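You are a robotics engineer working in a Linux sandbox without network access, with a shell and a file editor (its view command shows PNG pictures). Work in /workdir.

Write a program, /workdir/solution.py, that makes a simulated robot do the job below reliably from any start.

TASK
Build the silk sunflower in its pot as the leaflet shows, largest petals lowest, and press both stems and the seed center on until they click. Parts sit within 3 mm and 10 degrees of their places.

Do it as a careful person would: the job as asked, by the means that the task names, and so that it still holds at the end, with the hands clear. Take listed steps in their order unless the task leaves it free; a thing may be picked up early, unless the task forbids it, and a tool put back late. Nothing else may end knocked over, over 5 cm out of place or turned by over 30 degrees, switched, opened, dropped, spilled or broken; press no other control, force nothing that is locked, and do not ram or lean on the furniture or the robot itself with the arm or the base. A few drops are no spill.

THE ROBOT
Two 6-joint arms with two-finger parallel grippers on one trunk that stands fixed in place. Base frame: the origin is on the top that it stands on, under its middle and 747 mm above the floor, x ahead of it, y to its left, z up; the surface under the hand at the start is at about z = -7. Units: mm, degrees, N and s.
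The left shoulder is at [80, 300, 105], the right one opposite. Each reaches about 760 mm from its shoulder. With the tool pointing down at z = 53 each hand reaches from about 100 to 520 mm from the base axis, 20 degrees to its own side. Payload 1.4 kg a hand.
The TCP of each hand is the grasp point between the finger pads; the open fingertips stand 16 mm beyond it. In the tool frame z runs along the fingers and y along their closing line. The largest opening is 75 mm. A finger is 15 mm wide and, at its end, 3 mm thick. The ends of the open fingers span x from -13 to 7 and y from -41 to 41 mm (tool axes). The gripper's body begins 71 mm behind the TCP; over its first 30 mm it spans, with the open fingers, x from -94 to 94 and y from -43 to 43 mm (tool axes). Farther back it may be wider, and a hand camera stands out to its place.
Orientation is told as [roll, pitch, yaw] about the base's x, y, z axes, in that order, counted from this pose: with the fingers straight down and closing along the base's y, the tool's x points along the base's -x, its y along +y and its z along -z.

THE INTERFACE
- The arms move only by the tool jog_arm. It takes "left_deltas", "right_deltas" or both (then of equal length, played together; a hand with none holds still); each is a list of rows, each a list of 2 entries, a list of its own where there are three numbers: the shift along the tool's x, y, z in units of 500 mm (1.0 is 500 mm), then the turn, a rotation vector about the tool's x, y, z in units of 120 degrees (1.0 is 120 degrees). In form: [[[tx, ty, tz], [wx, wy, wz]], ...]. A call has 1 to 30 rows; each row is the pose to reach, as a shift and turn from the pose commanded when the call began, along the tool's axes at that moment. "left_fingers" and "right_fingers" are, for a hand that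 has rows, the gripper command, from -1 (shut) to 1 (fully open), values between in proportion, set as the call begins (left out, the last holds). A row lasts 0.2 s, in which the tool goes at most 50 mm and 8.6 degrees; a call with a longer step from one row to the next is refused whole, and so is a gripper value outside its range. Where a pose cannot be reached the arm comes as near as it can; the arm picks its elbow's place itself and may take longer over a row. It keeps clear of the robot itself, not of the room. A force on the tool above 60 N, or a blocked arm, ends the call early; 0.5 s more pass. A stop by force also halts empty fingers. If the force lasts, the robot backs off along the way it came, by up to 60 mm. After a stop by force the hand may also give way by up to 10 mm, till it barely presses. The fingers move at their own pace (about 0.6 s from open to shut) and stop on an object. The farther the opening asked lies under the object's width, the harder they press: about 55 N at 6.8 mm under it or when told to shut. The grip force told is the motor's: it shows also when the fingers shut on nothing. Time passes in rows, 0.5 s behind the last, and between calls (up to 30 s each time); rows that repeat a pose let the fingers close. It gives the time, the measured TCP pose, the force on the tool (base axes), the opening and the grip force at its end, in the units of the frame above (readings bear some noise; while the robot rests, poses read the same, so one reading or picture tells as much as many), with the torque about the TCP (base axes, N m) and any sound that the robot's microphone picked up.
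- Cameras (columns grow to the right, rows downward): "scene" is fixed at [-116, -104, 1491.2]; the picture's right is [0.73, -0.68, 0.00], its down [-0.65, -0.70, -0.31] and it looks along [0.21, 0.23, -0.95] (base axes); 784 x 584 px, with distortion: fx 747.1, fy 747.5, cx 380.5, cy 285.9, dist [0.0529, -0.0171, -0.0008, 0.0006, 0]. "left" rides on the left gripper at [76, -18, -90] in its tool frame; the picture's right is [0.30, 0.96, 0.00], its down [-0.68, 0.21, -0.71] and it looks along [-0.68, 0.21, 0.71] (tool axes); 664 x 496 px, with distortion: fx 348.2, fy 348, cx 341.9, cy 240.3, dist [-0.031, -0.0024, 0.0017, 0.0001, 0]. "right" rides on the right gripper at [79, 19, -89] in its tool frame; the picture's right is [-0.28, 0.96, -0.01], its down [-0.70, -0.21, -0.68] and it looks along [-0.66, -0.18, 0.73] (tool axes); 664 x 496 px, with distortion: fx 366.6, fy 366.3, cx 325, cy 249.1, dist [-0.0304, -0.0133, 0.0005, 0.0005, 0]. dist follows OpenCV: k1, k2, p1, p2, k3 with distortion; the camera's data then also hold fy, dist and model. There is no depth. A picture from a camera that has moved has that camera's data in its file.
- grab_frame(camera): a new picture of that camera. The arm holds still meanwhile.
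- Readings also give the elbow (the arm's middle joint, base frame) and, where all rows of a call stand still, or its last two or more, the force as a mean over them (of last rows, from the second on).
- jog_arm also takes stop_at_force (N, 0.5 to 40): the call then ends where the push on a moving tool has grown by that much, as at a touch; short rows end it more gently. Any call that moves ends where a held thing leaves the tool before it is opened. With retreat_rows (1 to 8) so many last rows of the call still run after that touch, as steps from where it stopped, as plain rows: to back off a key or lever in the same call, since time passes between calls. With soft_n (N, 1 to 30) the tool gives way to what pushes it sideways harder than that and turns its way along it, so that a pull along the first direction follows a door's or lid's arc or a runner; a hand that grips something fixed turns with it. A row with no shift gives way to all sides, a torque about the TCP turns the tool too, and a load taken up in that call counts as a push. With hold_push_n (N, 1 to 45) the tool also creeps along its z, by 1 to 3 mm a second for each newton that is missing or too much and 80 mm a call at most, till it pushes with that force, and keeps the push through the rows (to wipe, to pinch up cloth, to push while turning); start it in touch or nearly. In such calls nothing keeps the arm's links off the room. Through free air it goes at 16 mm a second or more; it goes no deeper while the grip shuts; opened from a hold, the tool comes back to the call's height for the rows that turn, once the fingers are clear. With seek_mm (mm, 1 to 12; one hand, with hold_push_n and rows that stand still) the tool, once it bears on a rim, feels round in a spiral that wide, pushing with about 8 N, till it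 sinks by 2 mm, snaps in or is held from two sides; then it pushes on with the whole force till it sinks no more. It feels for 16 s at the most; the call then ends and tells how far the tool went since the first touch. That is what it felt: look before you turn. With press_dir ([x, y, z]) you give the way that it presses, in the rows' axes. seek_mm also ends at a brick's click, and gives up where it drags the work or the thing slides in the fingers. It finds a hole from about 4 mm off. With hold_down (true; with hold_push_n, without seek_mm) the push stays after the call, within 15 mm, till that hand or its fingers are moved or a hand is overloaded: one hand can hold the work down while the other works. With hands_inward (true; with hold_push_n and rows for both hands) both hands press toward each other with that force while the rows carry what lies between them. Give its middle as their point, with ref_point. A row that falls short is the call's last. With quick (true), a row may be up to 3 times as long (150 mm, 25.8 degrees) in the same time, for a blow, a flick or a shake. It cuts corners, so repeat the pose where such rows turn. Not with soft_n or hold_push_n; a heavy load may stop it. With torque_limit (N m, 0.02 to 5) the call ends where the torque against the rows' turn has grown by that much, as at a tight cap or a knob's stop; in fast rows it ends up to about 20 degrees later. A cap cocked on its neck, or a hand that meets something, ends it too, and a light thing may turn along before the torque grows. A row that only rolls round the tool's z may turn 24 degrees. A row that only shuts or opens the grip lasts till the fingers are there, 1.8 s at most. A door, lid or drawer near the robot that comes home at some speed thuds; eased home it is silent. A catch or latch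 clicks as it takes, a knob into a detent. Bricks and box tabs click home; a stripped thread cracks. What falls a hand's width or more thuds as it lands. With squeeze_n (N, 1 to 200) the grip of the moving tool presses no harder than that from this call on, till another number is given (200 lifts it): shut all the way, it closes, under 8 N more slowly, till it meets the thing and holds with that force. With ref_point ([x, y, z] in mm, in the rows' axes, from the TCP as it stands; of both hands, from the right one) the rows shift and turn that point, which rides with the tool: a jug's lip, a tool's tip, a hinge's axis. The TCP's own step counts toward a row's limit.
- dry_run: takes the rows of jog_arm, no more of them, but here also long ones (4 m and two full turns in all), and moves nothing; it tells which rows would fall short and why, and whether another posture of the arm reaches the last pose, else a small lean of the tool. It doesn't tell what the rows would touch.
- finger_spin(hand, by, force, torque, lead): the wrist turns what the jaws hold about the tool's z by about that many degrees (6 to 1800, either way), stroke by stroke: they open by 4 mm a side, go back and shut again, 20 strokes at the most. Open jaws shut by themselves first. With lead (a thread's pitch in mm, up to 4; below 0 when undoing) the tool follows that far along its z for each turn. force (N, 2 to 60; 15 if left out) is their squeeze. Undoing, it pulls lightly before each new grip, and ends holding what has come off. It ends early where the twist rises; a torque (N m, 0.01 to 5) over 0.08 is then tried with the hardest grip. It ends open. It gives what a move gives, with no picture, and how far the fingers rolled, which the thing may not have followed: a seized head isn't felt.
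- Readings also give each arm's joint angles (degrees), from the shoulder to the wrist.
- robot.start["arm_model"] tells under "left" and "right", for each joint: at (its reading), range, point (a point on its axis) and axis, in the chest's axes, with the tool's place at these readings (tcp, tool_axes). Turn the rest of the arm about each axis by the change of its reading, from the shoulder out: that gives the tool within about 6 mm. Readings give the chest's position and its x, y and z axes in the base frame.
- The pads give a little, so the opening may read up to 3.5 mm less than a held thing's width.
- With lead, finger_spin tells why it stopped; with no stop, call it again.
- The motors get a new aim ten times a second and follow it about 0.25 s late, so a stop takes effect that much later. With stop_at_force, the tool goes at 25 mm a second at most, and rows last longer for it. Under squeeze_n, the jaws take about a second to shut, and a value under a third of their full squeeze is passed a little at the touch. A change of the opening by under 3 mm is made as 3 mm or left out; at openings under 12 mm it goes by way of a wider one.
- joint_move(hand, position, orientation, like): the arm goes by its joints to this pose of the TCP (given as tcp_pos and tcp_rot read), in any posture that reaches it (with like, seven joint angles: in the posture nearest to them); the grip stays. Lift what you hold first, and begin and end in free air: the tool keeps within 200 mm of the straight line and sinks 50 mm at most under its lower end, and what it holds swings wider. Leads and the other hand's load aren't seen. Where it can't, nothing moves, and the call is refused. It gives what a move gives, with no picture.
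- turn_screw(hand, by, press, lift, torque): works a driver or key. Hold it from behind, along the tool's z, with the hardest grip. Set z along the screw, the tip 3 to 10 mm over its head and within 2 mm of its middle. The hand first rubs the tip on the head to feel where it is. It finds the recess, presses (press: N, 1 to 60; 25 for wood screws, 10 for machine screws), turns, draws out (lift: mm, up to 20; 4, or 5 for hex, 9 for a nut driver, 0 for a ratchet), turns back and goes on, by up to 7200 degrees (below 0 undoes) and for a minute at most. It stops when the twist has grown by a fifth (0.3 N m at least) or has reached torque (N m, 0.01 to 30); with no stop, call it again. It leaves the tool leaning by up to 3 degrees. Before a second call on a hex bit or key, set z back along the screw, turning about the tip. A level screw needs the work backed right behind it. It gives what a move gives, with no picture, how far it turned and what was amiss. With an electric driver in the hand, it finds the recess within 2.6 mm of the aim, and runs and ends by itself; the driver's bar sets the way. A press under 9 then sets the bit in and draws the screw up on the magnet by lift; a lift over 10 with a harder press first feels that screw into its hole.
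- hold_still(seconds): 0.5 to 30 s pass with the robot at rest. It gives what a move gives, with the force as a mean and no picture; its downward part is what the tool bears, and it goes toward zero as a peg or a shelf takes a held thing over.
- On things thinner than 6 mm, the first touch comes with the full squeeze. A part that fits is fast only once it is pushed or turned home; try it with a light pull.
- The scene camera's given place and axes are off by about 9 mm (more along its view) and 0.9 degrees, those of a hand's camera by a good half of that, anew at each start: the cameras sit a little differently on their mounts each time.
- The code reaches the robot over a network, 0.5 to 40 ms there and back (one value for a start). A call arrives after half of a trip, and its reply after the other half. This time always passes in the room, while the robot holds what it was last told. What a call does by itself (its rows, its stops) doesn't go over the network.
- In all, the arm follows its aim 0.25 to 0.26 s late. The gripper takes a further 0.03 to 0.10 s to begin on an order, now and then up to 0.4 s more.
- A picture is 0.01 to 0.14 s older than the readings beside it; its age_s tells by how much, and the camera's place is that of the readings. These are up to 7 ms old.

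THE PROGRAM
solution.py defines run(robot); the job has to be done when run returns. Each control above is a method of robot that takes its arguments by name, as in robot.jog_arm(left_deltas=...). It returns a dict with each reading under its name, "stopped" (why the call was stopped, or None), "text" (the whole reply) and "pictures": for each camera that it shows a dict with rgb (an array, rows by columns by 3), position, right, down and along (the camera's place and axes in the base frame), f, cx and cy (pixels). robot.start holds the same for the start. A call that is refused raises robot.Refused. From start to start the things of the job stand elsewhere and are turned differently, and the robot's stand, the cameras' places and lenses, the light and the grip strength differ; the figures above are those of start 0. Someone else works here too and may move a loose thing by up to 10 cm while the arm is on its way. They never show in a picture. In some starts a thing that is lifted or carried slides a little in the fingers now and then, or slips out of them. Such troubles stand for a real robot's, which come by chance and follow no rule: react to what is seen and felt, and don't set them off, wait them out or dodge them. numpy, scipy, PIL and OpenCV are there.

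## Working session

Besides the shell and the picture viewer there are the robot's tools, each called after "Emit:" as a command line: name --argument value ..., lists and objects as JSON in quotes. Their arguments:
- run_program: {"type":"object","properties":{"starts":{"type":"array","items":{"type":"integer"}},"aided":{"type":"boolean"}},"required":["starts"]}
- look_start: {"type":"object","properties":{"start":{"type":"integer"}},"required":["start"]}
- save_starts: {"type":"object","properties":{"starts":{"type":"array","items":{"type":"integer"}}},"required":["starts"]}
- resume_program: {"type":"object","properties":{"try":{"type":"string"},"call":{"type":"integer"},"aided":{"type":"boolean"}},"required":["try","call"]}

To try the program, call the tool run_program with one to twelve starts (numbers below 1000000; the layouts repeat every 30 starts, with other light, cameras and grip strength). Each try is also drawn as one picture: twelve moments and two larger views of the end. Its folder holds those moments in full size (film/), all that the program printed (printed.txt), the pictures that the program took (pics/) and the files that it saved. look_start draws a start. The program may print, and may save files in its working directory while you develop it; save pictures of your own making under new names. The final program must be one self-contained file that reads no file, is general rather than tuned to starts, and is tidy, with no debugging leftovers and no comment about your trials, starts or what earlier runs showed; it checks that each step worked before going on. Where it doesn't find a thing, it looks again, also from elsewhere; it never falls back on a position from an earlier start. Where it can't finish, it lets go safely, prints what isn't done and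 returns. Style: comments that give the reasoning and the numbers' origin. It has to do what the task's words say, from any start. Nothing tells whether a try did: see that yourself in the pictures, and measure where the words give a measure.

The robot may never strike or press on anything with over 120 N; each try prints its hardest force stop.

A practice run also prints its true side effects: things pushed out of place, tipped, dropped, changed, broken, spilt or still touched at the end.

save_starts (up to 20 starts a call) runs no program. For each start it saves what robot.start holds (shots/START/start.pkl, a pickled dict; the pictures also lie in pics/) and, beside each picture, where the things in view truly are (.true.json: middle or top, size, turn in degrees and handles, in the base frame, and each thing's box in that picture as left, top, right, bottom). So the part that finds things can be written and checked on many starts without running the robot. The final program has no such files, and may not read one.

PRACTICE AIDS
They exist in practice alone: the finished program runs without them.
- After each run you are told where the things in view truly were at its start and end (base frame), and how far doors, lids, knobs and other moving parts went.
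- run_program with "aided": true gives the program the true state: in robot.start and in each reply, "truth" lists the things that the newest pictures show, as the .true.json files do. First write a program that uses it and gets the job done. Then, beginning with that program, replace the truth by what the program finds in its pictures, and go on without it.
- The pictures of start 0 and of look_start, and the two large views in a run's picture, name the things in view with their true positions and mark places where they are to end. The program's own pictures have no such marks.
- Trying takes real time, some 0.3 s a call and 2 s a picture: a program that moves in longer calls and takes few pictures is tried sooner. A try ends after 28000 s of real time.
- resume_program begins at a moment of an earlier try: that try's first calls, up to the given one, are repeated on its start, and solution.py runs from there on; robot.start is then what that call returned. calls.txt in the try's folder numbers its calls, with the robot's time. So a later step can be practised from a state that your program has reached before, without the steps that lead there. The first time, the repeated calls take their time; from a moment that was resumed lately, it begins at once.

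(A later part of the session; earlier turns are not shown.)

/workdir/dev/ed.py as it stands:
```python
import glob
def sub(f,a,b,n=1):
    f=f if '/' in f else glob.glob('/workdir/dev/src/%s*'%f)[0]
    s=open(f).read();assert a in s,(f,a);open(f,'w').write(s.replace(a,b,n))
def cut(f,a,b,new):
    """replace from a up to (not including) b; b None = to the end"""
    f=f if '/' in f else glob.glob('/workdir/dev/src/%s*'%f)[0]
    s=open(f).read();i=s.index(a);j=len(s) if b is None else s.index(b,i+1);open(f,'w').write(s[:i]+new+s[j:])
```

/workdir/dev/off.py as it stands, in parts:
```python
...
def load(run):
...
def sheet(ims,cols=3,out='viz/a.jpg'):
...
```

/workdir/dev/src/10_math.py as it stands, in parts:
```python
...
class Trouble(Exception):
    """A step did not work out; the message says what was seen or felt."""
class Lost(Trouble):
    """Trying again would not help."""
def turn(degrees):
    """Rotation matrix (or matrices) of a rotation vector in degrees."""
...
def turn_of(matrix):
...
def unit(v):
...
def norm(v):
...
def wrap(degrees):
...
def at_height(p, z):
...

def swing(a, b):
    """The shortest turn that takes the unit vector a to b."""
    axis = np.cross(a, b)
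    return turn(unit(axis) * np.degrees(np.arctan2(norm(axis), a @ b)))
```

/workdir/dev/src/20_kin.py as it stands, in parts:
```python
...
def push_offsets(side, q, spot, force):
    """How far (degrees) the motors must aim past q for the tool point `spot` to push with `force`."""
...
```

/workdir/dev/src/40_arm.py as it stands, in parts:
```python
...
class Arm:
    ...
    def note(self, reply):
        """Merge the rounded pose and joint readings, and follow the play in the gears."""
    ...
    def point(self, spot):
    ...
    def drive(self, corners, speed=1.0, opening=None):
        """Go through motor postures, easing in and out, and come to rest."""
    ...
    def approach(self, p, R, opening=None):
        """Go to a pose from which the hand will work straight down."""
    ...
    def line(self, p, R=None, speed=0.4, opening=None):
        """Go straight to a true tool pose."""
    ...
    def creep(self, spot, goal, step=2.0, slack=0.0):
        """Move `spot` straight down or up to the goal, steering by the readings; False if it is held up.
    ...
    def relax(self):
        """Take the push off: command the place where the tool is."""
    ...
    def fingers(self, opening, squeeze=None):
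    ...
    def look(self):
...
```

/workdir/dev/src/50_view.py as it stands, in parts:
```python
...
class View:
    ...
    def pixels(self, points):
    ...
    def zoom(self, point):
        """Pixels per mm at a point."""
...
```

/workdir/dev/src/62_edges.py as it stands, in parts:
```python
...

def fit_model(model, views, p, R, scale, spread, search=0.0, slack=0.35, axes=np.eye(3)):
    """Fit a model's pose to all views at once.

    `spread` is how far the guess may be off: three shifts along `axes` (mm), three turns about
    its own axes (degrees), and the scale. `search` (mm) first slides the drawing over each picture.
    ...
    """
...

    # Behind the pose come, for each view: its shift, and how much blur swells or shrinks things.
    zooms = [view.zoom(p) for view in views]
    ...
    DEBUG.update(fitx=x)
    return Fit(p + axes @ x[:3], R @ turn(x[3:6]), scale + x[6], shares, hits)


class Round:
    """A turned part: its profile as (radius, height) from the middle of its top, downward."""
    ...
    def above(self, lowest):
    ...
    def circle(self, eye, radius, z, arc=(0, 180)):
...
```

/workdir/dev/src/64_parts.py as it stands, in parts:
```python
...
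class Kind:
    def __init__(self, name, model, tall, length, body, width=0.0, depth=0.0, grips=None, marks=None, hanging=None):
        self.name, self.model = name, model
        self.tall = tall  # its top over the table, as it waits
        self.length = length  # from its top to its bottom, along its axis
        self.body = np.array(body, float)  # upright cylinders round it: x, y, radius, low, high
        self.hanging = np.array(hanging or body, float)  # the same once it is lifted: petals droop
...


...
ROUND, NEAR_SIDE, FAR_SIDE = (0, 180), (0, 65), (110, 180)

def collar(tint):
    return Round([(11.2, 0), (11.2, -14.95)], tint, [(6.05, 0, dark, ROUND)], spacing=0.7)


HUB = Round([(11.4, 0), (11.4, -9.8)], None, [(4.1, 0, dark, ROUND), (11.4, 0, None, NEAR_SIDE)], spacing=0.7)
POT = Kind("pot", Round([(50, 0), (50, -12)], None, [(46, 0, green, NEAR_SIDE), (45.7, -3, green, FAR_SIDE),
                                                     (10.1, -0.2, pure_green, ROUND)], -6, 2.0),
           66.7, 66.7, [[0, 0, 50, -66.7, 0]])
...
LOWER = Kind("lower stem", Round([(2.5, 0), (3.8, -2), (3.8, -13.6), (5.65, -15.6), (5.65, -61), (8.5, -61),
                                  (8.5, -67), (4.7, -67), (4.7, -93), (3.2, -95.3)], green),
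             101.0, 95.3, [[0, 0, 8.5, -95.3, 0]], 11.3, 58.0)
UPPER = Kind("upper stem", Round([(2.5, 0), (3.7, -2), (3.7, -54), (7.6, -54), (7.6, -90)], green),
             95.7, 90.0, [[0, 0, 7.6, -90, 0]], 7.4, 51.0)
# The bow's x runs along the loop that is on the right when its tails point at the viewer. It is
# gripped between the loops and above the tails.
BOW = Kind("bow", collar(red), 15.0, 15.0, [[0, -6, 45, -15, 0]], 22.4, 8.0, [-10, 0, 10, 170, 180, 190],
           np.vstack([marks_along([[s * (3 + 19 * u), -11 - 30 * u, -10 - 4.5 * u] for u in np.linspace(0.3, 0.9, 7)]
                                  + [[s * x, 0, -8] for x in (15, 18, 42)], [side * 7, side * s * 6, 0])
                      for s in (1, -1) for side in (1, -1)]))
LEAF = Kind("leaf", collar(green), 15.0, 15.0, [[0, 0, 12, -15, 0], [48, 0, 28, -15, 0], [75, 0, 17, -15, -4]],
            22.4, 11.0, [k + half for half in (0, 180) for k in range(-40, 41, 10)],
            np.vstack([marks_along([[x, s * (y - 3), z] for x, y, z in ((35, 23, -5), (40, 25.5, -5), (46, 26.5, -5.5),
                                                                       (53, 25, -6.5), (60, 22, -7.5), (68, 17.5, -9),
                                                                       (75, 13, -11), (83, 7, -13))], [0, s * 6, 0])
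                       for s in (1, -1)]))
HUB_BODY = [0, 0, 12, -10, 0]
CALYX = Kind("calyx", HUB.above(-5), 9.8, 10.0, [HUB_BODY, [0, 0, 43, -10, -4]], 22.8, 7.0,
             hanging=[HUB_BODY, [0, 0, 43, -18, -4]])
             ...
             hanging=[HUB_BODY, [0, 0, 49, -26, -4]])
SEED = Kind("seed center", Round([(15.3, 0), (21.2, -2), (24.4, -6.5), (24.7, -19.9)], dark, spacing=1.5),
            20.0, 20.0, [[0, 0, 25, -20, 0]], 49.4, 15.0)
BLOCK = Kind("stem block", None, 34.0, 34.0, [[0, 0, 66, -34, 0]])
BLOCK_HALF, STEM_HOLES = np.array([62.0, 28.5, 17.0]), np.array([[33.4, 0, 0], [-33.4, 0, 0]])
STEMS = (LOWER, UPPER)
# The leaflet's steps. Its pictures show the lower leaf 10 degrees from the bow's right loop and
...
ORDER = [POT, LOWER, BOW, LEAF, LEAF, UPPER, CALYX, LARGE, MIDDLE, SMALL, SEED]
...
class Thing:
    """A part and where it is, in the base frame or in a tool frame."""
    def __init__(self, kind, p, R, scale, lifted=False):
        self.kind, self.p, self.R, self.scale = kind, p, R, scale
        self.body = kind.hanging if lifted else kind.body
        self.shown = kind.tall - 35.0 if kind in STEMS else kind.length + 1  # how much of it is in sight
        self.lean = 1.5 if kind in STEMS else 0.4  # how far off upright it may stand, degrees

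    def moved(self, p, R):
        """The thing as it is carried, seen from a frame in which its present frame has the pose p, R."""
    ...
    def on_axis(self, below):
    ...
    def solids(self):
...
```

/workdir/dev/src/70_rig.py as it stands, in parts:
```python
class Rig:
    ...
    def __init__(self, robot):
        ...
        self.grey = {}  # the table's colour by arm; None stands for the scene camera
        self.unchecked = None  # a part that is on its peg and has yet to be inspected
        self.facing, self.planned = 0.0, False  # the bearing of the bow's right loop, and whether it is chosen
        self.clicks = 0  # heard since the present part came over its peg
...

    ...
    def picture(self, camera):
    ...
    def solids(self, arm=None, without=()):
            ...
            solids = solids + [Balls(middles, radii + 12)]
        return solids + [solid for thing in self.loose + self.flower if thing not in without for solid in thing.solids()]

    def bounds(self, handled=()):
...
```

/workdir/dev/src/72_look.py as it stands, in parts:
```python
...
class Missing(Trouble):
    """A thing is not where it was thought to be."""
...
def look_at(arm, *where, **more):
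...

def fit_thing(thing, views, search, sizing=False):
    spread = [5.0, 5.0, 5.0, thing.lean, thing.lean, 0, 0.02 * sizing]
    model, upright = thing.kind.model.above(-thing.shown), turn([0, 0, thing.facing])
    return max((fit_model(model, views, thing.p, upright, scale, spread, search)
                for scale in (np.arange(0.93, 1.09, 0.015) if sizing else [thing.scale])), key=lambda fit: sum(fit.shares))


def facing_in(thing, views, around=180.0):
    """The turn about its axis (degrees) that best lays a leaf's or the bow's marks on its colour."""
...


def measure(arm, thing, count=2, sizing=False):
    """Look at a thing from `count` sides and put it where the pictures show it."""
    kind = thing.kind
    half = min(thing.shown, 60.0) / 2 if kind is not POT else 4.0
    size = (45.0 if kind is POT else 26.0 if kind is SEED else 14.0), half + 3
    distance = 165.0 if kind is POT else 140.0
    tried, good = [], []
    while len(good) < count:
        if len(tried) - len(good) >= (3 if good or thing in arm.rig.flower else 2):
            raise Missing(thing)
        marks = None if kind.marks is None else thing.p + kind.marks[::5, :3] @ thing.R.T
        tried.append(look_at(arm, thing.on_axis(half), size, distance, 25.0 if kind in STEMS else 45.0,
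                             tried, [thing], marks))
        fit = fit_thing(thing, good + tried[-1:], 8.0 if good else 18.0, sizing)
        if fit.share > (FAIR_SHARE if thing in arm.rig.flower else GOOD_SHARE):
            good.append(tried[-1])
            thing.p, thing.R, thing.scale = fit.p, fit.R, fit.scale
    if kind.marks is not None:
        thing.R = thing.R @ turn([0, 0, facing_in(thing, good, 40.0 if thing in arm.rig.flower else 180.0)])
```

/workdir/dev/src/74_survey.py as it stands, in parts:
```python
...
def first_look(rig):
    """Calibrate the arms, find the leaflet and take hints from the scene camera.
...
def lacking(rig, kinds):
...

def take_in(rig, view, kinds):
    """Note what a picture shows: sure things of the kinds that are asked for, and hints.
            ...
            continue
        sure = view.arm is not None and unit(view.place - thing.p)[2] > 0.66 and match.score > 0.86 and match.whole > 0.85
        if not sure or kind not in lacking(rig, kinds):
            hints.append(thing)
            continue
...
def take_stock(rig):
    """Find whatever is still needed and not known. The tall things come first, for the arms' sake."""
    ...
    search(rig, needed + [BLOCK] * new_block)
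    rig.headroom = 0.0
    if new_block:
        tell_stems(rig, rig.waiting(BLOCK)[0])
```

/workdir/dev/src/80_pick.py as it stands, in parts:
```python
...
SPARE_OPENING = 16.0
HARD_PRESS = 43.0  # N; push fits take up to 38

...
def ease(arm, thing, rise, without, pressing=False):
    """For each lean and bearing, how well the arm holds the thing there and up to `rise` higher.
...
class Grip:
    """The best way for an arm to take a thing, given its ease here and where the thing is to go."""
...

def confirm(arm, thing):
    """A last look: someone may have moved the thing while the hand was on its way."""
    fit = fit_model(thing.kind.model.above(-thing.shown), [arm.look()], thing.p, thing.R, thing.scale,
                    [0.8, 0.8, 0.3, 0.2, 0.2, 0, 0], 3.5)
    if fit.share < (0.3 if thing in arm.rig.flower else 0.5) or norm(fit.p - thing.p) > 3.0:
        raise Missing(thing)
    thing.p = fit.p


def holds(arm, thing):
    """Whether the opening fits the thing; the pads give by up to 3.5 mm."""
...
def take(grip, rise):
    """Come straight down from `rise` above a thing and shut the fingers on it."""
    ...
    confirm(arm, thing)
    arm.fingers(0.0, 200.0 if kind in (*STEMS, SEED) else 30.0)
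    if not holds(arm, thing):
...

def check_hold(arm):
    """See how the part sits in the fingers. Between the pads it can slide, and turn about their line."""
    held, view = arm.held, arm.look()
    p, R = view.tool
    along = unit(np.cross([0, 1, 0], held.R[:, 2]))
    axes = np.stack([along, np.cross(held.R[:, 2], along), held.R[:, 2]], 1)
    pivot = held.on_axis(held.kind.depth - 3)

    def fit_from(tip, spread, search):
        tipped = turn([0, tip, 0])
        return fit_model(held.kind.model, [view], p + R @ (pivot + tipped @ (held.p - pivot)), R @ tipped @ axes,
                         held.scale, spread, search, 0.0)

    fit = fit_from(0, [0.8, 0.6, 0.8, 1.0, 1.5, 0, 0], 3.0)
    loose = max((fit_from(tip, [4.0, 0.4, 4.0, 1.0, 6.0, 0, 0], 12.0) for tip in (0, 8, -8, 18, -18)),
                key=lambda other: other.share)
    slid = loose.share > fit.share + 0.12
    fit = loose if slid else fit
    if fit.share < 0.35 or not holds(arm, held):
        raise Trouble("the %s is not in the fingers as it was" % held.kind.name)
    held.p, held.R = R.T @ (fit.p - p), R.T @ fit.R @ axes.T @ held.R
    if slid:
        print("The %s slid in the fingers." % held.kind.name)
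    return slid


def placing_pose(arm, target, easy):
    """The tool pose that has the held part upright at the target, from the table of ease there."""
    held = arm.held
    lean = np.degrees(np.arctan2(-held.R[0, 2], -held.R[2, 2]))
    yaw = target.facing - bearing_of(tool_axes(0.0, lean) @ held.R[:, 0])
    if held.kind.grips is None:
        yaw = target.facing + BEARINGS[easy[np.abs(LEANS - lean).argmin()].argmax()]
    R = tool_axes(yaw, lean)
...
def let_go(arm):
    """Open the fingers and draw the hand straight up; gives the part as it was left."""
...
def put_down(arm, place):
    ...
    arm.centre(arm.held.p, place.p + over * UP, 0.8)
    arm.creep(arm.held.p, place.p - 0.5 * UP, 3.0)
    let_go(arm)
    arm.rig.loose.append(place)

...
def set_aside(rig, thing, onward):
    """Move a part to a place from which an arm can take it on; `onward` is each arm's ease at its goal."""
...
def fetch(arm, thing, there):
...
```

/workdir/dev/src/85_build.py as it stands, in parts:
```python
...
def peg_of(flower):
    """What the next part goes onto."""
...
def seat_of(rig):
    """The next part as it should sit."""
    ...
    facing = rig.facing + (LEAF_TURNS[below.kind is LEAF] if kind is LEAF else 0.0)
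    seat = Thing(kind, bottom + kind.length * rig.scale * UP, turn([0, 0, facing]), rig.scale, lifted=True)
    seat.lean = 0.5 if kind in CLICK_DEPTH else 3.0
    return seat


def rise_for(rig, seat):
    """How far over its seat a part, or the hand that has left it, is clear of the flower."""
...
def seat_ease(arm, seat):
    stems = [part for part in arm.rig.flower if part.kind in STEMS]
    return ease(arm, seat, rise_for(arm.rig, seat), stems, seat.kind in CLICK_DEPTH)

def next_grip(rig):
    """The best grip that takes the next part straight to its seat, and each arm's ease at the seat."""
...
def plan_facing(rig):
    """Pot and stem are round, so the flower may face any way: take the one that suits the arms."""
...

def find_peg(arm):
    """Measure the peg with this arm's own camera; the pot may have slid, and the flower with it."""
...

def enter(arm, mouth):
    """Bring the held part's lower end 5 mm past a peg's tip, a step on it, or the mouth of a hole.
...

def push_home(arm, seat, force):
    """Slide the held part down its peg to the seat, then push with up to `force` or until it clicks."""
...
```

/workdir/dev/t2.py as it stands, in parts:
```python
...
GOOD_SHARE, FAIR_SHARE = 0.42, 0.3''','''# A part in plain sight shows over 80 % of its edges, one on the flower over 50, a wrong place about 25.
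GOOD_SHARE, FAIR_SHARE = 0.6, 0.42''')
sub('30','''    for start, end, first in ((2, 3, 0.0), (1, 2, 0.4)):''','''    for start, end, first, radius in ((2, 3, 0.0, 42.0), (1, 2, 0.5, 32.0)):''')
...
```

```bash
cd /workdir; cat > solution.py <<'E'
import cv2
def run(robot):
    Z=[[[0,0,0],[0,0,0]]];ims=[]
    def go(n,**k):
        r=robot.jog_arm(right_deltas=Z*n,**k);t=[t for t in r['truth'] if 'bow' in t['name']][0];p=[t for t in r['truth'] if 'planter' in t['name']][0]
        print(k,t['centre'],t['yaw'],t['tilt'],p['centre'],r['right_gripper_width'],r['right_grasp_force'],r['right_force'],r['right_tcp_pos'])
        ims.append(cv2.resize(robot.grab_frame(camera='right')['pictures']['right']['rgb'][::-1,::-1,::-1][210:370,300:500],None,fx=2.5,fy=2.5,interpolation=cv2.INTER_CUBIC))
    go(3,right_fingers=-1,squeeze_n=3)
    for w in (26,29.5,33,36.5,40): go(5,right_fingers=2*w/75-1)
    cv2.imwrite('x.jpg',cv2.vconcat([cv2.hconcat(ims[:3]),cv2.hconcat(ims[3:])]))
E
```

```text
(no output)
```

Emit:
resume_program --try "021_start24" --call 261 --aided true

```text
start 24: the program ran to its end; ended at 419 s after 12 calls; force stops 0; side effects: none; picture: runs/023_start24/film.png
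truly, at the start (base frame, mm): weighted cream planter middle [263.0, -206.0, 26.0], turned 26.0 degrees; red bow collar middle [187.0, -576.0, 0.0], turned -45.0 degrees; silk leaf middle [283.0, -429.0, 0.0], turned -25.0 degrees; silk leaf middle [434.0, -478.0, 0.0], turned -98.0 degrees; green calyx middle [492.0, -87.0, -4.0], turned 72.0 degrees; large petal ring middle [325.0, 8.0, -3.0], turned -100.0 degrees; middle petal ring middle [573.0, 84.0, -2.0], turned -95.0 degrees; small petal ring middle [64.0, -132.0, -3.0], turned 38.0 degrees; long lower stem middle [306.0, -308.0, 47.0], turned 26.0 degrees; thick upper stem middle [375.0, -308.0, 45.0], turned 127.0 degrees; brown seed center middle [366.0, -658.0, 2.0], turned -9.0 degrees; stem block middle [340.0, -308.0, 10.0], turned -90.0 degrees
truly, at the end (base frame, mm): weighted cream planter middle [264.0, -207.0, 26.0], turned 26.0 degrees; red bow collar middle [270.0, -222.0, 75.0], turned 20.0 degrees; silk leaf middle [283.0, -429.0, 0.0], turned -25.0 degrees; silk leaf middle [434.0, -478.0, 0.0], turned -98.0 degrees; green calyx middle [492.0, -87.0, -4.0], turned 72.0 degrees; large petal ring middle [325.0, 8.0, -3.0], turned -100.0 degrees; middle petal ring middle [573.0, 84.0, -2.0], turned -95.0 degrees; small petal ring middle [64.0, -132.0, -3.0], turned 38.0 degrees; long lower stem middle [264.0, -207.0, 81.0], turned 54.0 degrees; thick upper stem middle [375.0, -308.0, 45.0], turned 127.0 degrees; brown seed center middle [366.0, -658.0, 2.0], turned -9.0 degrees; stem block middle [340.0, -308.0, 10.0], turned -90.0 degrees; leaflet middle [630.0, -376.0, 117.0], turned -91.0 degrees
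{'right_fingers': -1, 'squeeze_n': 3} [260.0, -221.0, 75.0] -15.0 0 [264.0, -205.0, 26.0] 22.6 6.5 [0.6, 1.7, 1.6] [259.6, -209.7, 87.6]
{'right_fingers': -0.30666666666666664} [270.0, -222.0, 75.0] 20.0 0 [264.0, -207.0, 26.0] 26.4 0.1 [-1.6, 0.7, 1.0] [259.0, -209.5, 87.5]
{'right_fingers': -0.21333333333333337} [270.0, -222.0, 75.0] 20.0 0 [264.0, -207.0, 26.0] 29.5 0.0 [0.7, 1.2, 1.1] [259.0, -209.5, 87.5]
{'right_fingers': -0.12} [270.0, -222.0, 75.0] 20.0 0 [264.0, -207.0, 26.0] 33.6 0.1 [1.2, 0.4, 1.1] [259.0, -209.5, 87.5]
{'right_fingers': -0.026666666666666616} [270.0, -222.0, 75.0] 20.0 0 [264.0, -207.0, 26.0] 36.5 0.1 [0.6, 0.8, 1.6] [259.0, -209.5, 87.5]
{'right_fingers': 0.06666666666666665} [270.0, -222.0, 75.0] 20.0 0 [264.0, -207.0, 26.0] 40.6 0.1 [0.4, 1.4, 1.6] [259.0, -209.5, 87.5]
```

View /workdir/runs/023_start24/x.jpg

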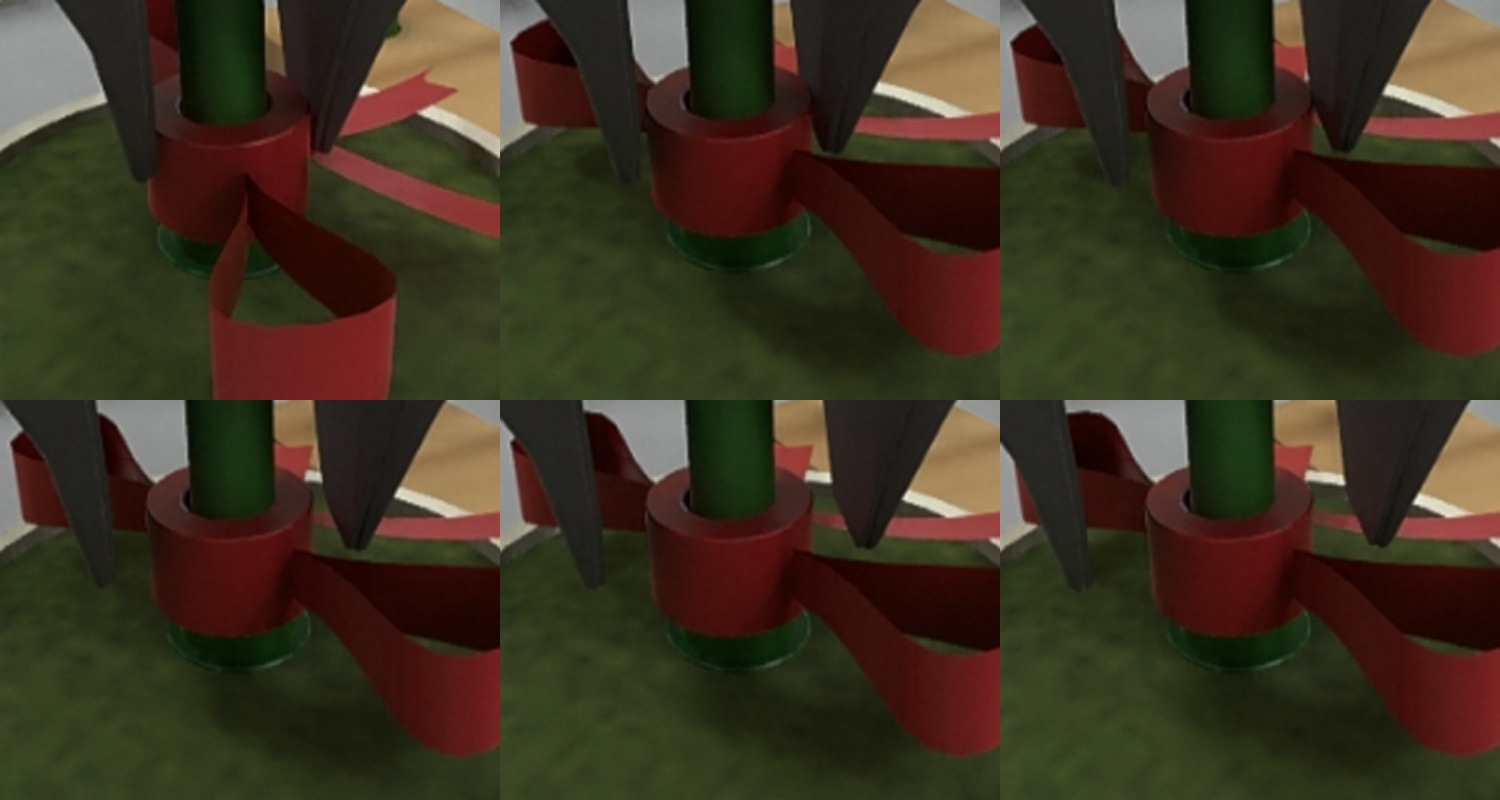

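```bash
cd /workdir; cat > /tmp/a.py <<'E'
exec(open('/workdir/dev/off.py').read())
run='runs/021_start24';rig,V,d=load(run);ims=[]
for i in (80,62,64,73):
    call,vi,p,R,s,spread,a,kw,prof,low=d['fits'][i];f=fit_model(BOW.model,[V[j] for j in vi],p,R,s,spread,*a);v=V[vi[-1]]
    th=Thing(BOW,f.p,f.R,s);th.R=th.R@turn([0,0,facing_in(th,[V[j] for j in vi])]);print(th.facing)
    c=v.pixels(th.p+th.R@[0,-14,-7]);h=int(28*v.zoom(f.p));k=200/h
    im=cv2.resize(cv2.getRectSubPix(v.rgb,(2*h,2*h),tuple(map(float,c))),(400,400),interpolation=cv2.INTER_CUBIC)
    for z in (0,-4,-6,-8,-10):
        for x,y in ((0,-11.3),(6,-18),(-6,-18)):
            u=(v.pixels(th.p+s*th.R@[x,y,z])-c)*k+200;cv2.circle(im,tuple((u*16).astype(int)),20,(255,255,0) if z==-6 else (255,255,255),-1,shift=4)
    ims.append(np.ascontiguousarray(im[::-1,::-1,::-1]))
sheet(ims,4)
E
python3 /tmp/a.py
```

```text
41.00010740039827
-44.000000500248866
-45.999985813520034
-14.930485774675233
```

View /workdir/viz/a.jpg

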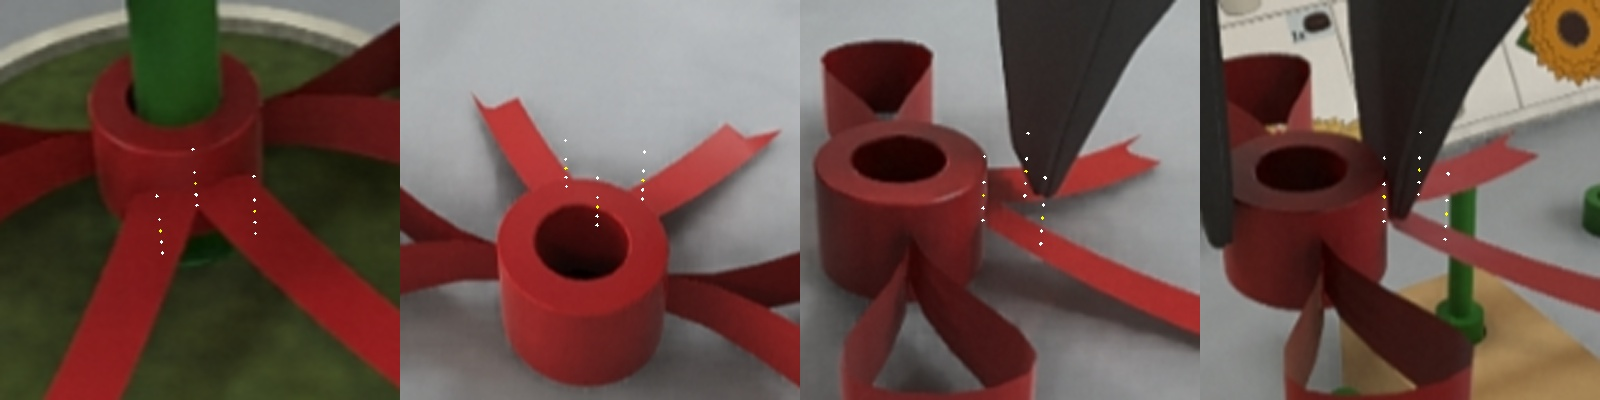

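```bash
cd /workdir; cat > solution.py <<'E'
import numpy as np
def run(robot):
    up=np.array([-np.sin(.35),0,-np.cos(.35)])
    def go(n,dz=0,**k):
        r=robot.jog_arm(right_deltas=[[(up*dz/500).tolist(),[0,0,0]]]*n,**k);t=[t for t in r['truth'] if 'bow' in t['name']][0]
        return '%s %s t%s w%s z%s |'%(t['centre'],t['yaw'],t['tilt'],r['right_gripper_width'],r['right_tcp_pos'][2]),r['right_tcp_pos'][2]
    s,z0=go(1);print(s);s,z=go(4,25)
    for h in (4,3,2,1,0):
        while z>z0+h+.3: s,z=go(1,-max(.7,min(4,(z-z0-h)/2)))
        print(h,s,go(7,right_fingers=-1,squeeze_n=30)[0],go(7,right_fingers=.05)[0])
E
```

```text
(no output)
```

Emit:
resume_program --try "021_start24" --call 206 --aided true

```text
start 24: the program ran to its end; ended at 395 s after 30 calls; force stops 0; side effects: sf bow is still touched; picture: runs/024_start24/film.png
truly, at the start (base frame, mm): weighted cream planter middle [263.0, -206.0, 26.0], turned 26.0 degrees; red bow collar middle [187.0, -576.0, 0.0], turned -45.0 degrees; silk leaf middle [283.0, -429.0, 0.0], turned -25.0 degrees; silk leaf middle [434.0, -478.0, 0.0], turned -98.0 degrees; green calyx middle [492.0, -87.0, -4.0], turned 72.0 degrees; large petal ring middle [325.0, 8.0, -3.0], turned -100.0 degrees; middle petal ring middle [573.0, 84.0, -2.0], turned -95.0 degrees; small petal ring middle [64.0, -132.0, -3.0], turned 38.0 degrees; long lower stem middle [306.0, -308.0, 47.0], turned 26.0 degrees; thick upper stem middle [375.0, -308.0, 45.0], turned 127.0 degrees; brown seed center middle [366.0, -658.0, 2.0], turned -9.0 degrees; stem block middle [340.0, -308.0, 10.0], turned -90.0 degrees
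truly, at the end (base frame, mm): weighted cream planter middle [264.0, -205.0, 26.0], turned 26.0 degrees; red bow collar middle [188.0, -587.0, 0.0], turned -43.0 degrees; silk leaf middle [283.0, -429.0, 0.0], turned -25.0 degrees; silk leaf middle [434.0, -478.0, 0.0], turned -98.0 degrees; green calyx middle [492.0, -87.0, -4.0], turned 72.0 degrees; large petal ring middle [325.0, 8.0, -3.0], turned -100.0 degrees; middle petal ring middle [573.0, 84.0, -2.0], turned -95.0 degrees; small petal ring middle [64.0, -132.0, -3.0], turned 38.0 degrees; long lower stem middle [264.0, -205.0, 81.0], turned 54.0 degrees; thick upper stem middle [375.0, -308.0, 45.0], turned 127.0 degrees; brown seed center middle [366.0, -658.0, 2.0], turned -9.0 degrees; stem block middle [340.0, -308.0, 10.0], turned -90.0 degrees
[187.0, -576.0, 0.0] -45.0 t0 w39.8 z13.8 |
4 [187.0, -576.0, 0.0] -45.0 t0 w39.8 z17.7 | [188.0, -576.0, 0.0] -45.0 t0 w22.6 z16.6 | [188.0, -576.0, 0.0] -45.0 t0 w39.6 z16.6 |
3 [188.0, -576.0, 0.0] -45.0 t0 w39.6 z16.5 | [188.0, -576.0, 0.0] -45.0 t0 w22.6 z16.3 | [188.0, -576.0, 0.0] -45.0 t0 w39.6 z16.3 |
2 [188.0, -576.0, 0.0] -45.0 t0 w39.6 z15.9 | [188.0, -576.0, 0.0] -45.0 t0 w22.6 z15.4 | [188.0, -576.0, 0.0] -45.0 t0 w39.6 z15.4 |
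1 [188.0, -576.0, 0.0] -45.0 t0 w39.6 z14.8 | [188.0, -576.0, 0.0] -45.0 t0 w22.6 z14.8 | [184.0, -582.0, 0.0] -43.0 t0 w39.6 z14.8 |
0 [186.0, -585.0, 0.0] -43.0 t1 w39.6 z14.0 | [191.0, -582.0, 0.0] -43.0 t0 w22.6 z14.3 | [188.0, -587.0, 0.0] -43.0 t1 w39.6 z14.1 |
```

```bash
cd /workdir/dev && python3 - <<'E'
from ed import *
# ---- parts
sub('64','''    def __init__(self, name, model, tall, length, body, width=0.0, depth=0.0, grips=None, marks=None, hanging=None):
        self.name, self.model = name, model
''','''    def __init__(self, name, model, tall, length, body, width=0.0, depth=0.0, grips=None, marks=None,
                 hanging=None, lifted_model=None):
        self.name, self.model = name, model
        self.lifted_model = lifted_model or model  # what can be relied on in the fingers or on the flower
''')
cut('64','def collar(tint):','POT = Kind','''def sleeve(radius, bore, length, tint, sunk=0.0):
    """A collar or a hub; `sunk` is how far the mouth of its bore lies under its outer rim."""
    return Round([(radius, 0), (radius, -length)], tint,
                 [(bore, -sunk, dark, ROUND), (radius, 0, None, NEAR_SIDE)], spacing=0.7)


def petal_ring(size, tall, radius, *hanging):
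    return Kind(size + " petal ring", sleeve(11.4, 4.1, 9.8, None, 0.2), tall, 10.0,
                [HUB_BODY, [0, 0, radius, -tall, -4]], 22.8, 7.0, hanging=[HUB_BODY, *hanging],
                lifted_model=sleeve(11.5, 4.1, 9.8, None, 0.6).above(-5))


''')
sub('64','''BOW = Kind("bow", collar(red), 15.0, 15.0, [[0, -6, 45, -15, 0]], 22.4, 8.0, [-10, 0, 10, 170, 180, 190],''','''BOW_COLLAR = sleeve(11.2, 6.05, 14.95, red)
BOW = Kind("bow", BOW_COLLAR, 15.0, 15.0, [[0, -6, 45, -15, 0]], 22.4, 5.0, [-10, 0, 10, 170, 180, 190],''')
sub('64','''for s in (1, -1) for side in (1, -1)]))''','''for s in (1, -1) for side in (1, -1)]), lifted_model=BOW_COLLAR.above(-7))''')
sub('64','''# gripped between the loops and above the tails.''','''# gripped between the loops and well above the tails, in whose fork a fingertip would catch.''')
sub('64','''LEAF = Kind("leaf", collar(green), 15.0, 15.0, [[0, 0, 12, -15, 0], [48, 0, 28, -15, 0], [75, 0, 17, -15, -4]],
''','''LEAF = Kind("leaf", sleeve(11.2, 6.05, 14.95, green), 15.0, 15.0,
            [[0, 0, 12, -15, 0], [48, 0, 28, -15, 0], [75, 0, 17, -15, -4]],
''')
cut('64','CALYX = Kind','SEED = Kind','''CALYX = Kind("calyx", sleeve(11.4, 4.1, 9.8, None).above(-5), 9.8, 10.0, [HUB_BODY, [0, 0, 43, -10, -4]], 22.8, 6.0,
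             hanging=[HUB_BODY, [0, 0, 43, -18, -4]])
LARGE = petal_ring("large", 12.6, 74, [0, 0, 40, -22, -4], [0, 0, 68, -50, -20])
MIDDLE = petal_ring("middle", 13.1, 63, [0, 0, 38, -22, -4], [0, 0, 58, -44, -16])
SMALL = petal_ring("small", 11.7, 50, [0, 0, 49, -26, -4])
''')
sub('64','STEMS = (LOWER, UPPER)','STEMS, RINGS = (LOWER, UPPER), (LARGE, MIDDLE, SMALL)')
sub('64','''        self.body = kind.hanging if lifted else kind.body
''','''        self.body, self.model = (kind.hanging, kind.lifted_model) if lifted else (kind.body, kind.model)
''')
sub('64','''        self.lean = 1.5 if kind in STEMS else 0.4  # how far off upright it may stand, degrees
''','''        self.lean = 1.5 if kind in STEMS + RINGS else 0.4  # how far off upright it may stand, degrees
        self.doubt = 0.0  # how far from here it has to be looked for, if it fell or was not seen, mm
''')
# ---- looks
cut('72','def fit_thing','def facing_in','''def fit_thing(thing, views, search, sizing=False):
    spread = [max(search / 3, 5.0)] * 2 + [12.0 if thing.kind in RINGS else 5.0, thing.lean, thing.lean, 0, 0.02 * sizing]
    model, upright = thing.model.above(-thing.shown), turn([0, 0, thing.facing])
    return max((fit_model(model, views, thing.p, upright, scale, spread, search)
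                for scale in (np.arange(0.93, 1.09, 0.015) if sizing else [thing.scale])), key=lambda fit: sum(fit.shares))


''')
cut('72','def measure(',None,'''def measure(arm, thing, count=2, sizing=False):
    """Look at a thing from `count` sides and put it where the pictures show it; gives those pictures.

    Pictures of the peg also take in the part that has just been put on it.
    """
    kind, beside, on_table = thing.kind, arm.rig.unchecked, thing in arm.rig.loose
    half = min(thing.shown + 8 * bool(beside), 60.0) / 2 if kind is not POT else 4.0
    wide = max(45.0 if kind is POT else 26.0 if kind is SEED else 14.0, 0.7 * thing.doubt)
    distance = max(165.0 if kind is POT else 140.0, 2.4 * thing.doubt)
    elevation = 45.0 if kind not in STEMS else 38.0 if beside else 25.0
    marked, tried, good = (beside or [thing])[0], [], []
    while len(good) < count:
        if len(tried) - len(good) >= (2 if on_table and not good else 3):
            raise Missing(thing)
        marks = None if marked.kind.marks is None else marked.p + marked.kind.marks[::5, :3] @ marked.R.T
        tried.append(look_at(arm, thing.on_axis(half), (wide, half + 3), distance, elevation, tried, [thing, *beside], marks))
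        fit = fit_thing(thing, good + tried[-1:], 8.0 + thing.doubt / 4 if good else max(thing.doubt, 18.0), sizing)
        if fit.share > (GOOD_SHARE if on_table or thing.doubt else FAIR_SHARE) and (on_table or sizing or abs(fit.p[2] - thing.p[2]) < 9):
            good.append(tried[-1])
            for other in arm.rig.flower + beside if not on_table else []:  # the flower moves as one
                other.p = other.p + (fit.p - thing.p) * (other is not thing)
            thing.p, thing.R, thing.scale = fit.p, fit.R, fit.scale
    if thing.doubt:
        thing.doubt = 0.0
        return measure(arm, thing)
    if kind.marks is not None:
        thing.R = thing.R @ turn([0, 0, facing_in(thing, good)])
    return good
''')
sub('72','GOOD_SHARE, FAIR_SHARE = 0.6, 0.42','GOOD_SHARE, FAIR_SHARE = 0.6, 0.48')
# ---- rig
sub('70','''        self.unchecked = None  # a part that is on its peg and has yet to be inspected
''','''        self.unchecked = []  # the part that has yet to be inspected: as it should sit, and as it was left
        self.fallen = set()  # kinds of parts that have slipped out of the fingers
        self.jams = self.corrections = 0  # of the present part
        self.faults = []  # what could not be set right
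''')
sub('70','''        return solids + [solid for thing in self.loose + self.flower if thing not in without for solid in thing.solids()]
''','''        things = self.loose + self.flower + self.unchecked
        return solids + [solid for thing in things if thing not in without for solid in thing.solids()]
''')
# ---- survey
sub('74','''        sure = view.arm is not None and unit(view.place - thing.p)[2] > 0.66 and match.score > 0.86 and match.whole > 0.85
        if not sure or kind not in lacking(rig, kinds):
''','''        sure = view.arm is not None and unit(view.place - thing.p)[2] > 0.66 and match.whole > 0.85
        fallen = lacking(rig, kinds) & rig.fallen & LOOK_ALIKE[kind]
        if kind in RINGS and fallen:  # it may stand on its drooped petals, which hides its size
            kind = fallen.pop()
            thing = on_its_petals(Thing(kind, thing.p, thing.R, thing.scale))
        elif match.score < (0.78 if kind in fallen else 0.86):
            sure = False
        if not sure or kind not in lacking(rig, kinds):
''')
sub('74','''def take_in(''','''def on_its_petals(ring):
    """A ring that has hung in the fingers comes to rest with its hub up to 25 mm higher than it lay."""
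    ring.p, ring.doubt, ring.lean = ring.p + 12 * UP, 30.0, 6.0
    return ring


def take_in(''')
# ---- pick
cut('80','def confirm(','def holds(','''def confirm(arm, thing):
    """A last look: someone may have moved the thing while the hand was on its way."""
    fit = fit_model(thing.model.above(-thing.shown), [arm.look()], thing.p, thing.R, thing.scale,
                    [0.8, 0.8, 0.3, 0.2, 0.2, 0, 0], 3.5)
    if fit.share < 0.42 or norm(fit.p - thing.p) > 3.0:
        raise Missing(thing)
    thing.p = fit.p


''')
sub('80','''    confirm(arm, thing)
    arm.line(p + 14''','''    if thing in arm.rig.loose:
        confirm(arm, thing)
    arm.line(p + 14''')
sub('80','''    confirm(arm, thing)
    arm.fingers(0.0, 200''','''    arm.fingers(0.0, 200''')
cut('80','def check_hold','def placing_pose','''def check_hold(arm):
    """See how the part sits in the fingers; True if it has turned there.

    One picture cannot tell a shift along its line of sight, so that is left as it was.
    """
    held, view = arm.held, arm.look()
    p, R = view.tool
    part = held.moved(p, R)
    pivot = part.on_axis(part.kind.depth - 3)
    ray = unit(pivot - view.place)
    side = unit(np.cross(ray, part.R[:, 2]))

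    def fit_from(tip, turning, search):
        tipped = turn(tip * R[:, 1])
        return fit_model(part.model, [view], pivot + tipped @ (part.p - pivot), tipped @ part.R, part.scale,
                         [0.2, 3.0, 3.0, turning, turning, 0, 0.01], search, 0.0,
                         (pivot, np.stack([ray, side, np.cross(side, ray)], 1)))

    firm, free = fit_from(0, 0.4, 4.0), fit_from(0, 5.0, 4.0)
    if free.share < 0.7:
        free = max([free] + [fit_from(tip, 5.0, 12.0) for tip in (0, 8, -8, 18, -18)], key=lambda fit: fit.hits * fit.share)
    # Fits of a part that sits still scatter by up to 3 degrees.
    turned = free.hits > firm.hits * (1.0 if angle_between(free.R[:, 2], part.R[:, 2]) > 3.5 else 1.3)
    fit = free if turned else firm
    if not holds(arm, held) or fit.share < 0.4:
        raise Trouble("the %s is not in the fingers as it was" % held.kind.name)
    if turned or norm(fit.p - part.p) > 2.5:
        print("The %s has slid in the fingers." % held.kind.name)
    held.p, held.R = R.T @ (fit.p - p), R.T @ fit.R
    return turned


''')
sub('80','''    arm.creep(arm.held.p, place.p - 0.5 * UP, 3.0)
    let_go(arm)
    arm.rig.loose.append(place)''','''    arm.creep(arm.held.p, place.p - 0.5 * UP, 3.0)
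    arm.rig.loose.append(on_its_petals(place) if place.kind in RINGS else place)
    let_go(arm)''')
sub('10','''def swing(a, b):
    """The shortest turn that takes the unit vector a to b."""
    axis = np.cross(a, b)
    return turn(unit(axis) * np.degrees(np.arctan2(norm(axis), a @ b)))''','''def angle_between(a, b):
    return np.degrees(np.arctan2(norm(np.cross(a, b)), a @ b))


def swing(a, b):
    """The shortest turn that takes the direction a to b."""
    return turn(unit(np.cross(a, b)) * angle_between(a, b))''')
sub('62','slack=0.35, axes=np.eye(3)):','slack=0.35, about=None):')
cut('62','''    `spread` is how far''','''    # Behind the pose come''','''    `spread` is how far the guess may be off: three shifts (mm), three turns about its own axes
    (degrees), and the scale. `about` gives another pivot for the turns and other axes for the shifts.
    `search` (mm) first slides the drawing over each picture.
    `slack` (mm) is how far each picture may be off on its own, for the play in the gears.
    """
    pivot, axes = about or (p, np.eye(3))

    def pose(x):
        turned = R @ turn(x[3:6])
        return pivot + axes @ x[:3] + turned @ R.T @ (p - pivot), turned * (scale + x[6])

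''')
sub('62','return Fit(p + axes @ x[:3], R','return Fit(pose(x)[0], R')
# ---- build
sub('85','''    stems = [part for part in arm.rig.flower if part.kind in STEMS]
    return ease(arm, seat, rise_for(arm.rig, seat), stems, seat.kind in CLICK_DEPTH)''','''    stems = [part for part in arm.rig.flower if part.kind in STEMS]
    return ease(arm, seat, rise_for(arm.rig, seat), stems + arm.rig.unchecked, seat.kind in CLICK_DEPTH)''')
sub('85','''    seat = Thing(kind, bottom + kind.length * rig.scale * UP, turn([0, 0, facing]), rig.scale, lifted=True)
    seat.lean = 0.5 if kind in CLICK_DEPTH else 3.0
    return seat
''','''    return Thing(kind, bottom + kind.length * rig.scale * UP, turn([0, 0, facing]), rig.scale, lifted=True)
''')
cut('85','def find_peg','def enter','')
cut('85','def push_home',None,'''def slide_down(arm, seat):
    """Slide the held part down its peg; gives how far over its seat it has stopped."""
    end, goal = arm.held.on_axis(seat.kind.length), seat.on_axis(seat.kind.length)
    if arm.point(end)[2] > goal[2] + 7:
        arm.creep(end, goal + 6 * UP, 4.0, 0.8)
    if arm.point(end)[2] > goal[2]:
        arm.creep(end, goal - 0.3 * UP, 2.0, 0.8)
    note("   down", (arm.point(end) - goal).round(1), arm.force, "clicks", arm.rig.clicks, arm.rig.robot.n)
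    return arm.point(end)[2] - goal[2]


def press(arm):
    """Push the held part straight down, harder and harder, until it clicks."""
    end = arm.held.on_axis(arm.held.kind.length)
    for push in np.arange(4.0, MOST_PRESS, 3.0):
        if arm.rig.clicks or arm.force[2] > MOST_PRESS:
            break
        aim = arm.reading + push_offsets(arm.side, arm.q, end, -push * UP)
        arm.drive([np.clip(aim, RANGES[:, 0] + 0.3, RANGES[:, 1] - 0.3)], 0.5)
        note("   press", push, arm.force.round(1), arm.rig.clicks)


def threaded(arm, peg):
    """Whether the hand's camera shows the peg standing out of the held part."""
    part = arm.held.moved(*arm.pose)
    out = (peg.p[2] - part.p[2]) / peg.scale
    return out > 6 and fit_model(peg.model.above(3 - out), [arm.look()], at_height(part.p, peg.p[2]), np.eye(3),
                                 peg.scale, [2.0, 2.0, 2.0, 2.0, 2.0, 0, 0], 5.0).share > 0.35


def mount(arm):
    """Put the held part on the flower."""
    rig, kind, peg = arm.rig, arm.held.kind, peg_of(arm.rig.flower)
    rig.unchecked = []
    measure(arm, peg)
    seat = seat_of(rig)
    for _ in range(3):
        p, R = placing_pose(arm, seat, seat_ease(arm, seat))
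        arm.approach(p + rise_for(rig, seat) * UP, R)
        if not check_hold(arm):
            break
    rig.clicks, rig.unchecked = 0, [seat]
    arm.creep(arm.held.on_axis(kind.length), peg.p + 5 * UP, 4.0)
    aside = enter(arm, peg.p)
    if kind in (BOW, LEAF):  # the collars pass the thin tip easily, and then meet the thick shaft
        aside += enter(arm, peg.on_axis(13.6) + aside)
    seat.p = seat.p + aside
    short = slide_down(arm, seat)
    if rig.jams < 2 and not rig.clicks and (short > 6 if kind in CLICK_DEPTH else not threaded(arm, peg)):
        rig.jams += 1
        arm.relax()
        arm.creep(arm.held.on_axis(kind.length), peg.p + aside + 4 * UP, 3.0, 0.8)
        raise Trouble("the %s did not slide onto its peg" % kind.name)
    if kind in CLICK_DEPTH:
        press(arm)
    rig.unchecked.append(let_go(arm))


def as_it_sits(arm):
    """Measure the newest part; None if it is not on the flower."""
    rig, peg = arm.rig, peg_of(arm.rig.flower)
    seat, left = rig.unchecked[0], rig.unchecked[-1]
    part = Thing(seat.kind, seat.p, seat.R, seat.scale, lifted=True)
    if part.kind in CLICK_DEPTH:
        part.lean = 0.5
        measure(arm, part)
        return part
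    if left.p[2] < seat.p[2] + 7:
        peg.shown = (peg.p[2] - seat.p[2]) / rig.scale - 2
    views = measure(arm, peg)
    fits = [fit_model(part.model, views, at_height(seat_of(rig).p, z), seat.R, seat.scale, [0.5, 0.5, 1.5, 4.0, 4.0, 0, 0], 1.0)
            for z in np.arange(seat.p[2], max(left.p[2], seat.p[2]) + 5, 2.0)]
    fit = max(fits, key=lambda fit: sum(fit.shares))
    if np.mean(fit.shares) < 0.36:
        return None
    part.p, part.R = fit.p, fit.R
    if part.kind.marks is not None:
        part.R = part.R @ turn([0, 0, facing_in(part, views, 180.0 if part.kind is BOW else 120.0)])
    return part


def set_right(grip, seat):
    """Take the part on the flower again, straighten and turn it, and push it home."""
    arm, part = grip.arm, grip.thing
    take(grip, rise_for(arm.rig, part))
    R0 = arm.pose[1]
    turning = turn_of(swing(part.R[:, 2], UP) if part.kind.marks is None else seat.R @ part.R.T)
    for share in np.linspace(0, 1, int(norm(turning) / 8) + 2):
        R = turn(share * turning) @ R0
        arm.line(part.p + UP - R @ arm.held.p, R, 0.2)
    slide_down(arm, seat)
    if part.kind in CLICK_DEPTH:
        press(arm)
    arm.rig.unchecked = [seat, let_go(arm)]


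def inspect(arm):
    """See how the newest part sits. If all is well it joins the flower; else it is set right."""
    rig = arm.rig
    part = as_it_sits(arm)
    seat = seat_of(rig)
    kind = seat.kind
    if part is None:
        rig.unchecked = []
        rig.fallen.add(kind)
        raise Trouble("the %s is not on the flower" % kind.name)
    high = part.p[2] - seat.p[2]
    askew = 0.0 if kind.marks is None else abs(wrap(part.facing - seat.facing))
    note("%s: %.1f mm high, %.0f degrees askew, leans %.0f" % (kind.name, high, askew, angle_between(part.R[:, 2], UP)), rig.robot.n)
    # The task allows 3 mm and 10 degrees. A leaf's own weight tips it by half of the latter; the
    # leaves follow the bow; and the springy petals under a ring are pressed flat by the seed center.
    if kind in CLICK_DEPTH:
        fault = "" if rig.clicks else "has not clicked"
    elif high > (5.5 if kind in RINGS else 2.8):
        fault = "sits %.0f mm too high" % high
    else:
        fault = "is turned by %.0f degrees" % askew if askew > (15 if kind is BOW else 4.5) else ""
    if fault and rig.corrections < 4:
        print("The %s %s." % (kind.name, fault))
        rig.corrections += 1
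        rig.unchecked = [seat, part]
        grips = [Grip(each, part, seat_ease(each, part), seat_ease(each, seat)) for each in (arm, rig.other(arm))]
        grip = grips[0] if grips[0].score > min(grips[1].score, 2.0) else grips[1]
        if grip.score > 0 and grip.arm is arm:
            set_right(grip, seat)
        elif grip.score > 0:
            rig.use(grip.arm)  # it has to measure the part with its own camera first
        return
    if fault:
        rig.faults.append("the %s %s" % (kind.name, fault))
    print("The %s is on." % kind.name)
    if kind is BOW:
        rig.facing, seat.R = part.facing, turn([0, 0, part.facing])
    peg = peg_of(rig.flower)
    peg.shown = (peg.p[2] - max(part.p[2], seat.p[2])) / rig.scale - 1
    rig.flower.append(seat)
    rig.unchecked, rig.jams, rig.corrections = [], 0, 0


def recover(rig, trouble):
    """Bring what is known up to date after a step went wrong."""
    print("Trouble:", trouble, rig.robot.n)
    for arm in rig.arms:
        if arm.held is not None:
            arm.fingers(0.0)
            if not holds(arm, arm.held):
                kind = arm.held.kind
                print("The %s has slipped out of the fingers." % kind.name)
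                rig.hints = [arm.source, Thing(kind, at_height(arm.pose[0], rig.table), np.eye(3), rig.scale)]
                rig.fallen.add(kind)
                if kind in STEMS and not rig.unchecked:
                    rig.loose.append(arm.source)  # it may be back in its hole
                arm.held = None
                arm.fingers(kind.width + SPARE_OPENING)
    if isinstance(trouble, Missing) and trouble.thing in rig.loose:
        thing = trouble.thing
        gone = (*STEMS, BLOCK) if thing.kind in (*STEMS, BLOCK) else ()
        rig.hints = [other for other in rig.loose if other is thing or other.kind in gone]
        rig.loose = [other for other in rig.loose if other not in rig.hints]
    elif isinstance(trouble, Missing) and trouble.thing in rig.flower:
        trouble.thing.doubt = 0.0 if trouble.thing.doubt else 110.0  # things get moved by up to 10 cm


def advance(rig):
    """Do the next thing that the job needs."""
    holder = [arm for arm in rig.arms if arm.held is not None]
    if holder and peg_of(rig.flower).doubt:
        measure(rig.use(rig.other(holder[0])), peg_of(rig.flower))
    elif holder:
        mount(rig.use(holder[0]))
    elif rig.unchecked:
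        inspect(rig.working)
    else:
        take_stock(rig)
        if ORDER[len(rig.flower)] is BOW and not rig.planned:
            plan_facing(rig)
        grip, there = next_grip(rig)
        if grip.score > 0:
            fetch(rig.use(grip.arm), grip.thing, there[grip.arm])
        else:
            set_aside(rig, grip.thing, there)


def build(rig):
    first_look(rig)
    moves, done = 0, 0
    while len(rig.flower) < len(ORDER):
        moves, done = moves + 1 if len(rig.flower) == done else 1, len(rig.flower)
        if moves > 20:
            raise Lost("too many tries")
        try:
            advance(rig)
        except Lost:
            raise
        except Trouble as trouble:
            recover(rig, trouble)
''')
sub('80','HARD_PRESS = 43.0  # N; push fits take up to 38','HARD_PRESS, MOST_PRESS = 43.0, 53.0  # N; push fits take up to 38, and the robot stops itself at 60')
sub('74','''    rig.headroom = 0.0
    if new_block''','''    rig.headroom, rig.hints = 0.0, []
    if new_block''')
E
grep -n "HUB_BODY" src/64_parts.py | head
```

```text
40:                [HUB_BODY, [0, 0, radius, -tall, -4]], 22.8, 7.0, hanging=[HUB_BODY, *hanging],
67:HUB_BODY = [0, 0, 12, -10, 0]
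68:CALYX = Kind("calyx", sleeve(11.4, 4.1, 9.8, None).above(-5), 9.8, 10.0, [HUB_BODY, [0, 0, 43, -10, -4]], 22.8, 6.0,
69:             hanging=[HUB_BODY, [0, 0, 43, -18, -4]])
```

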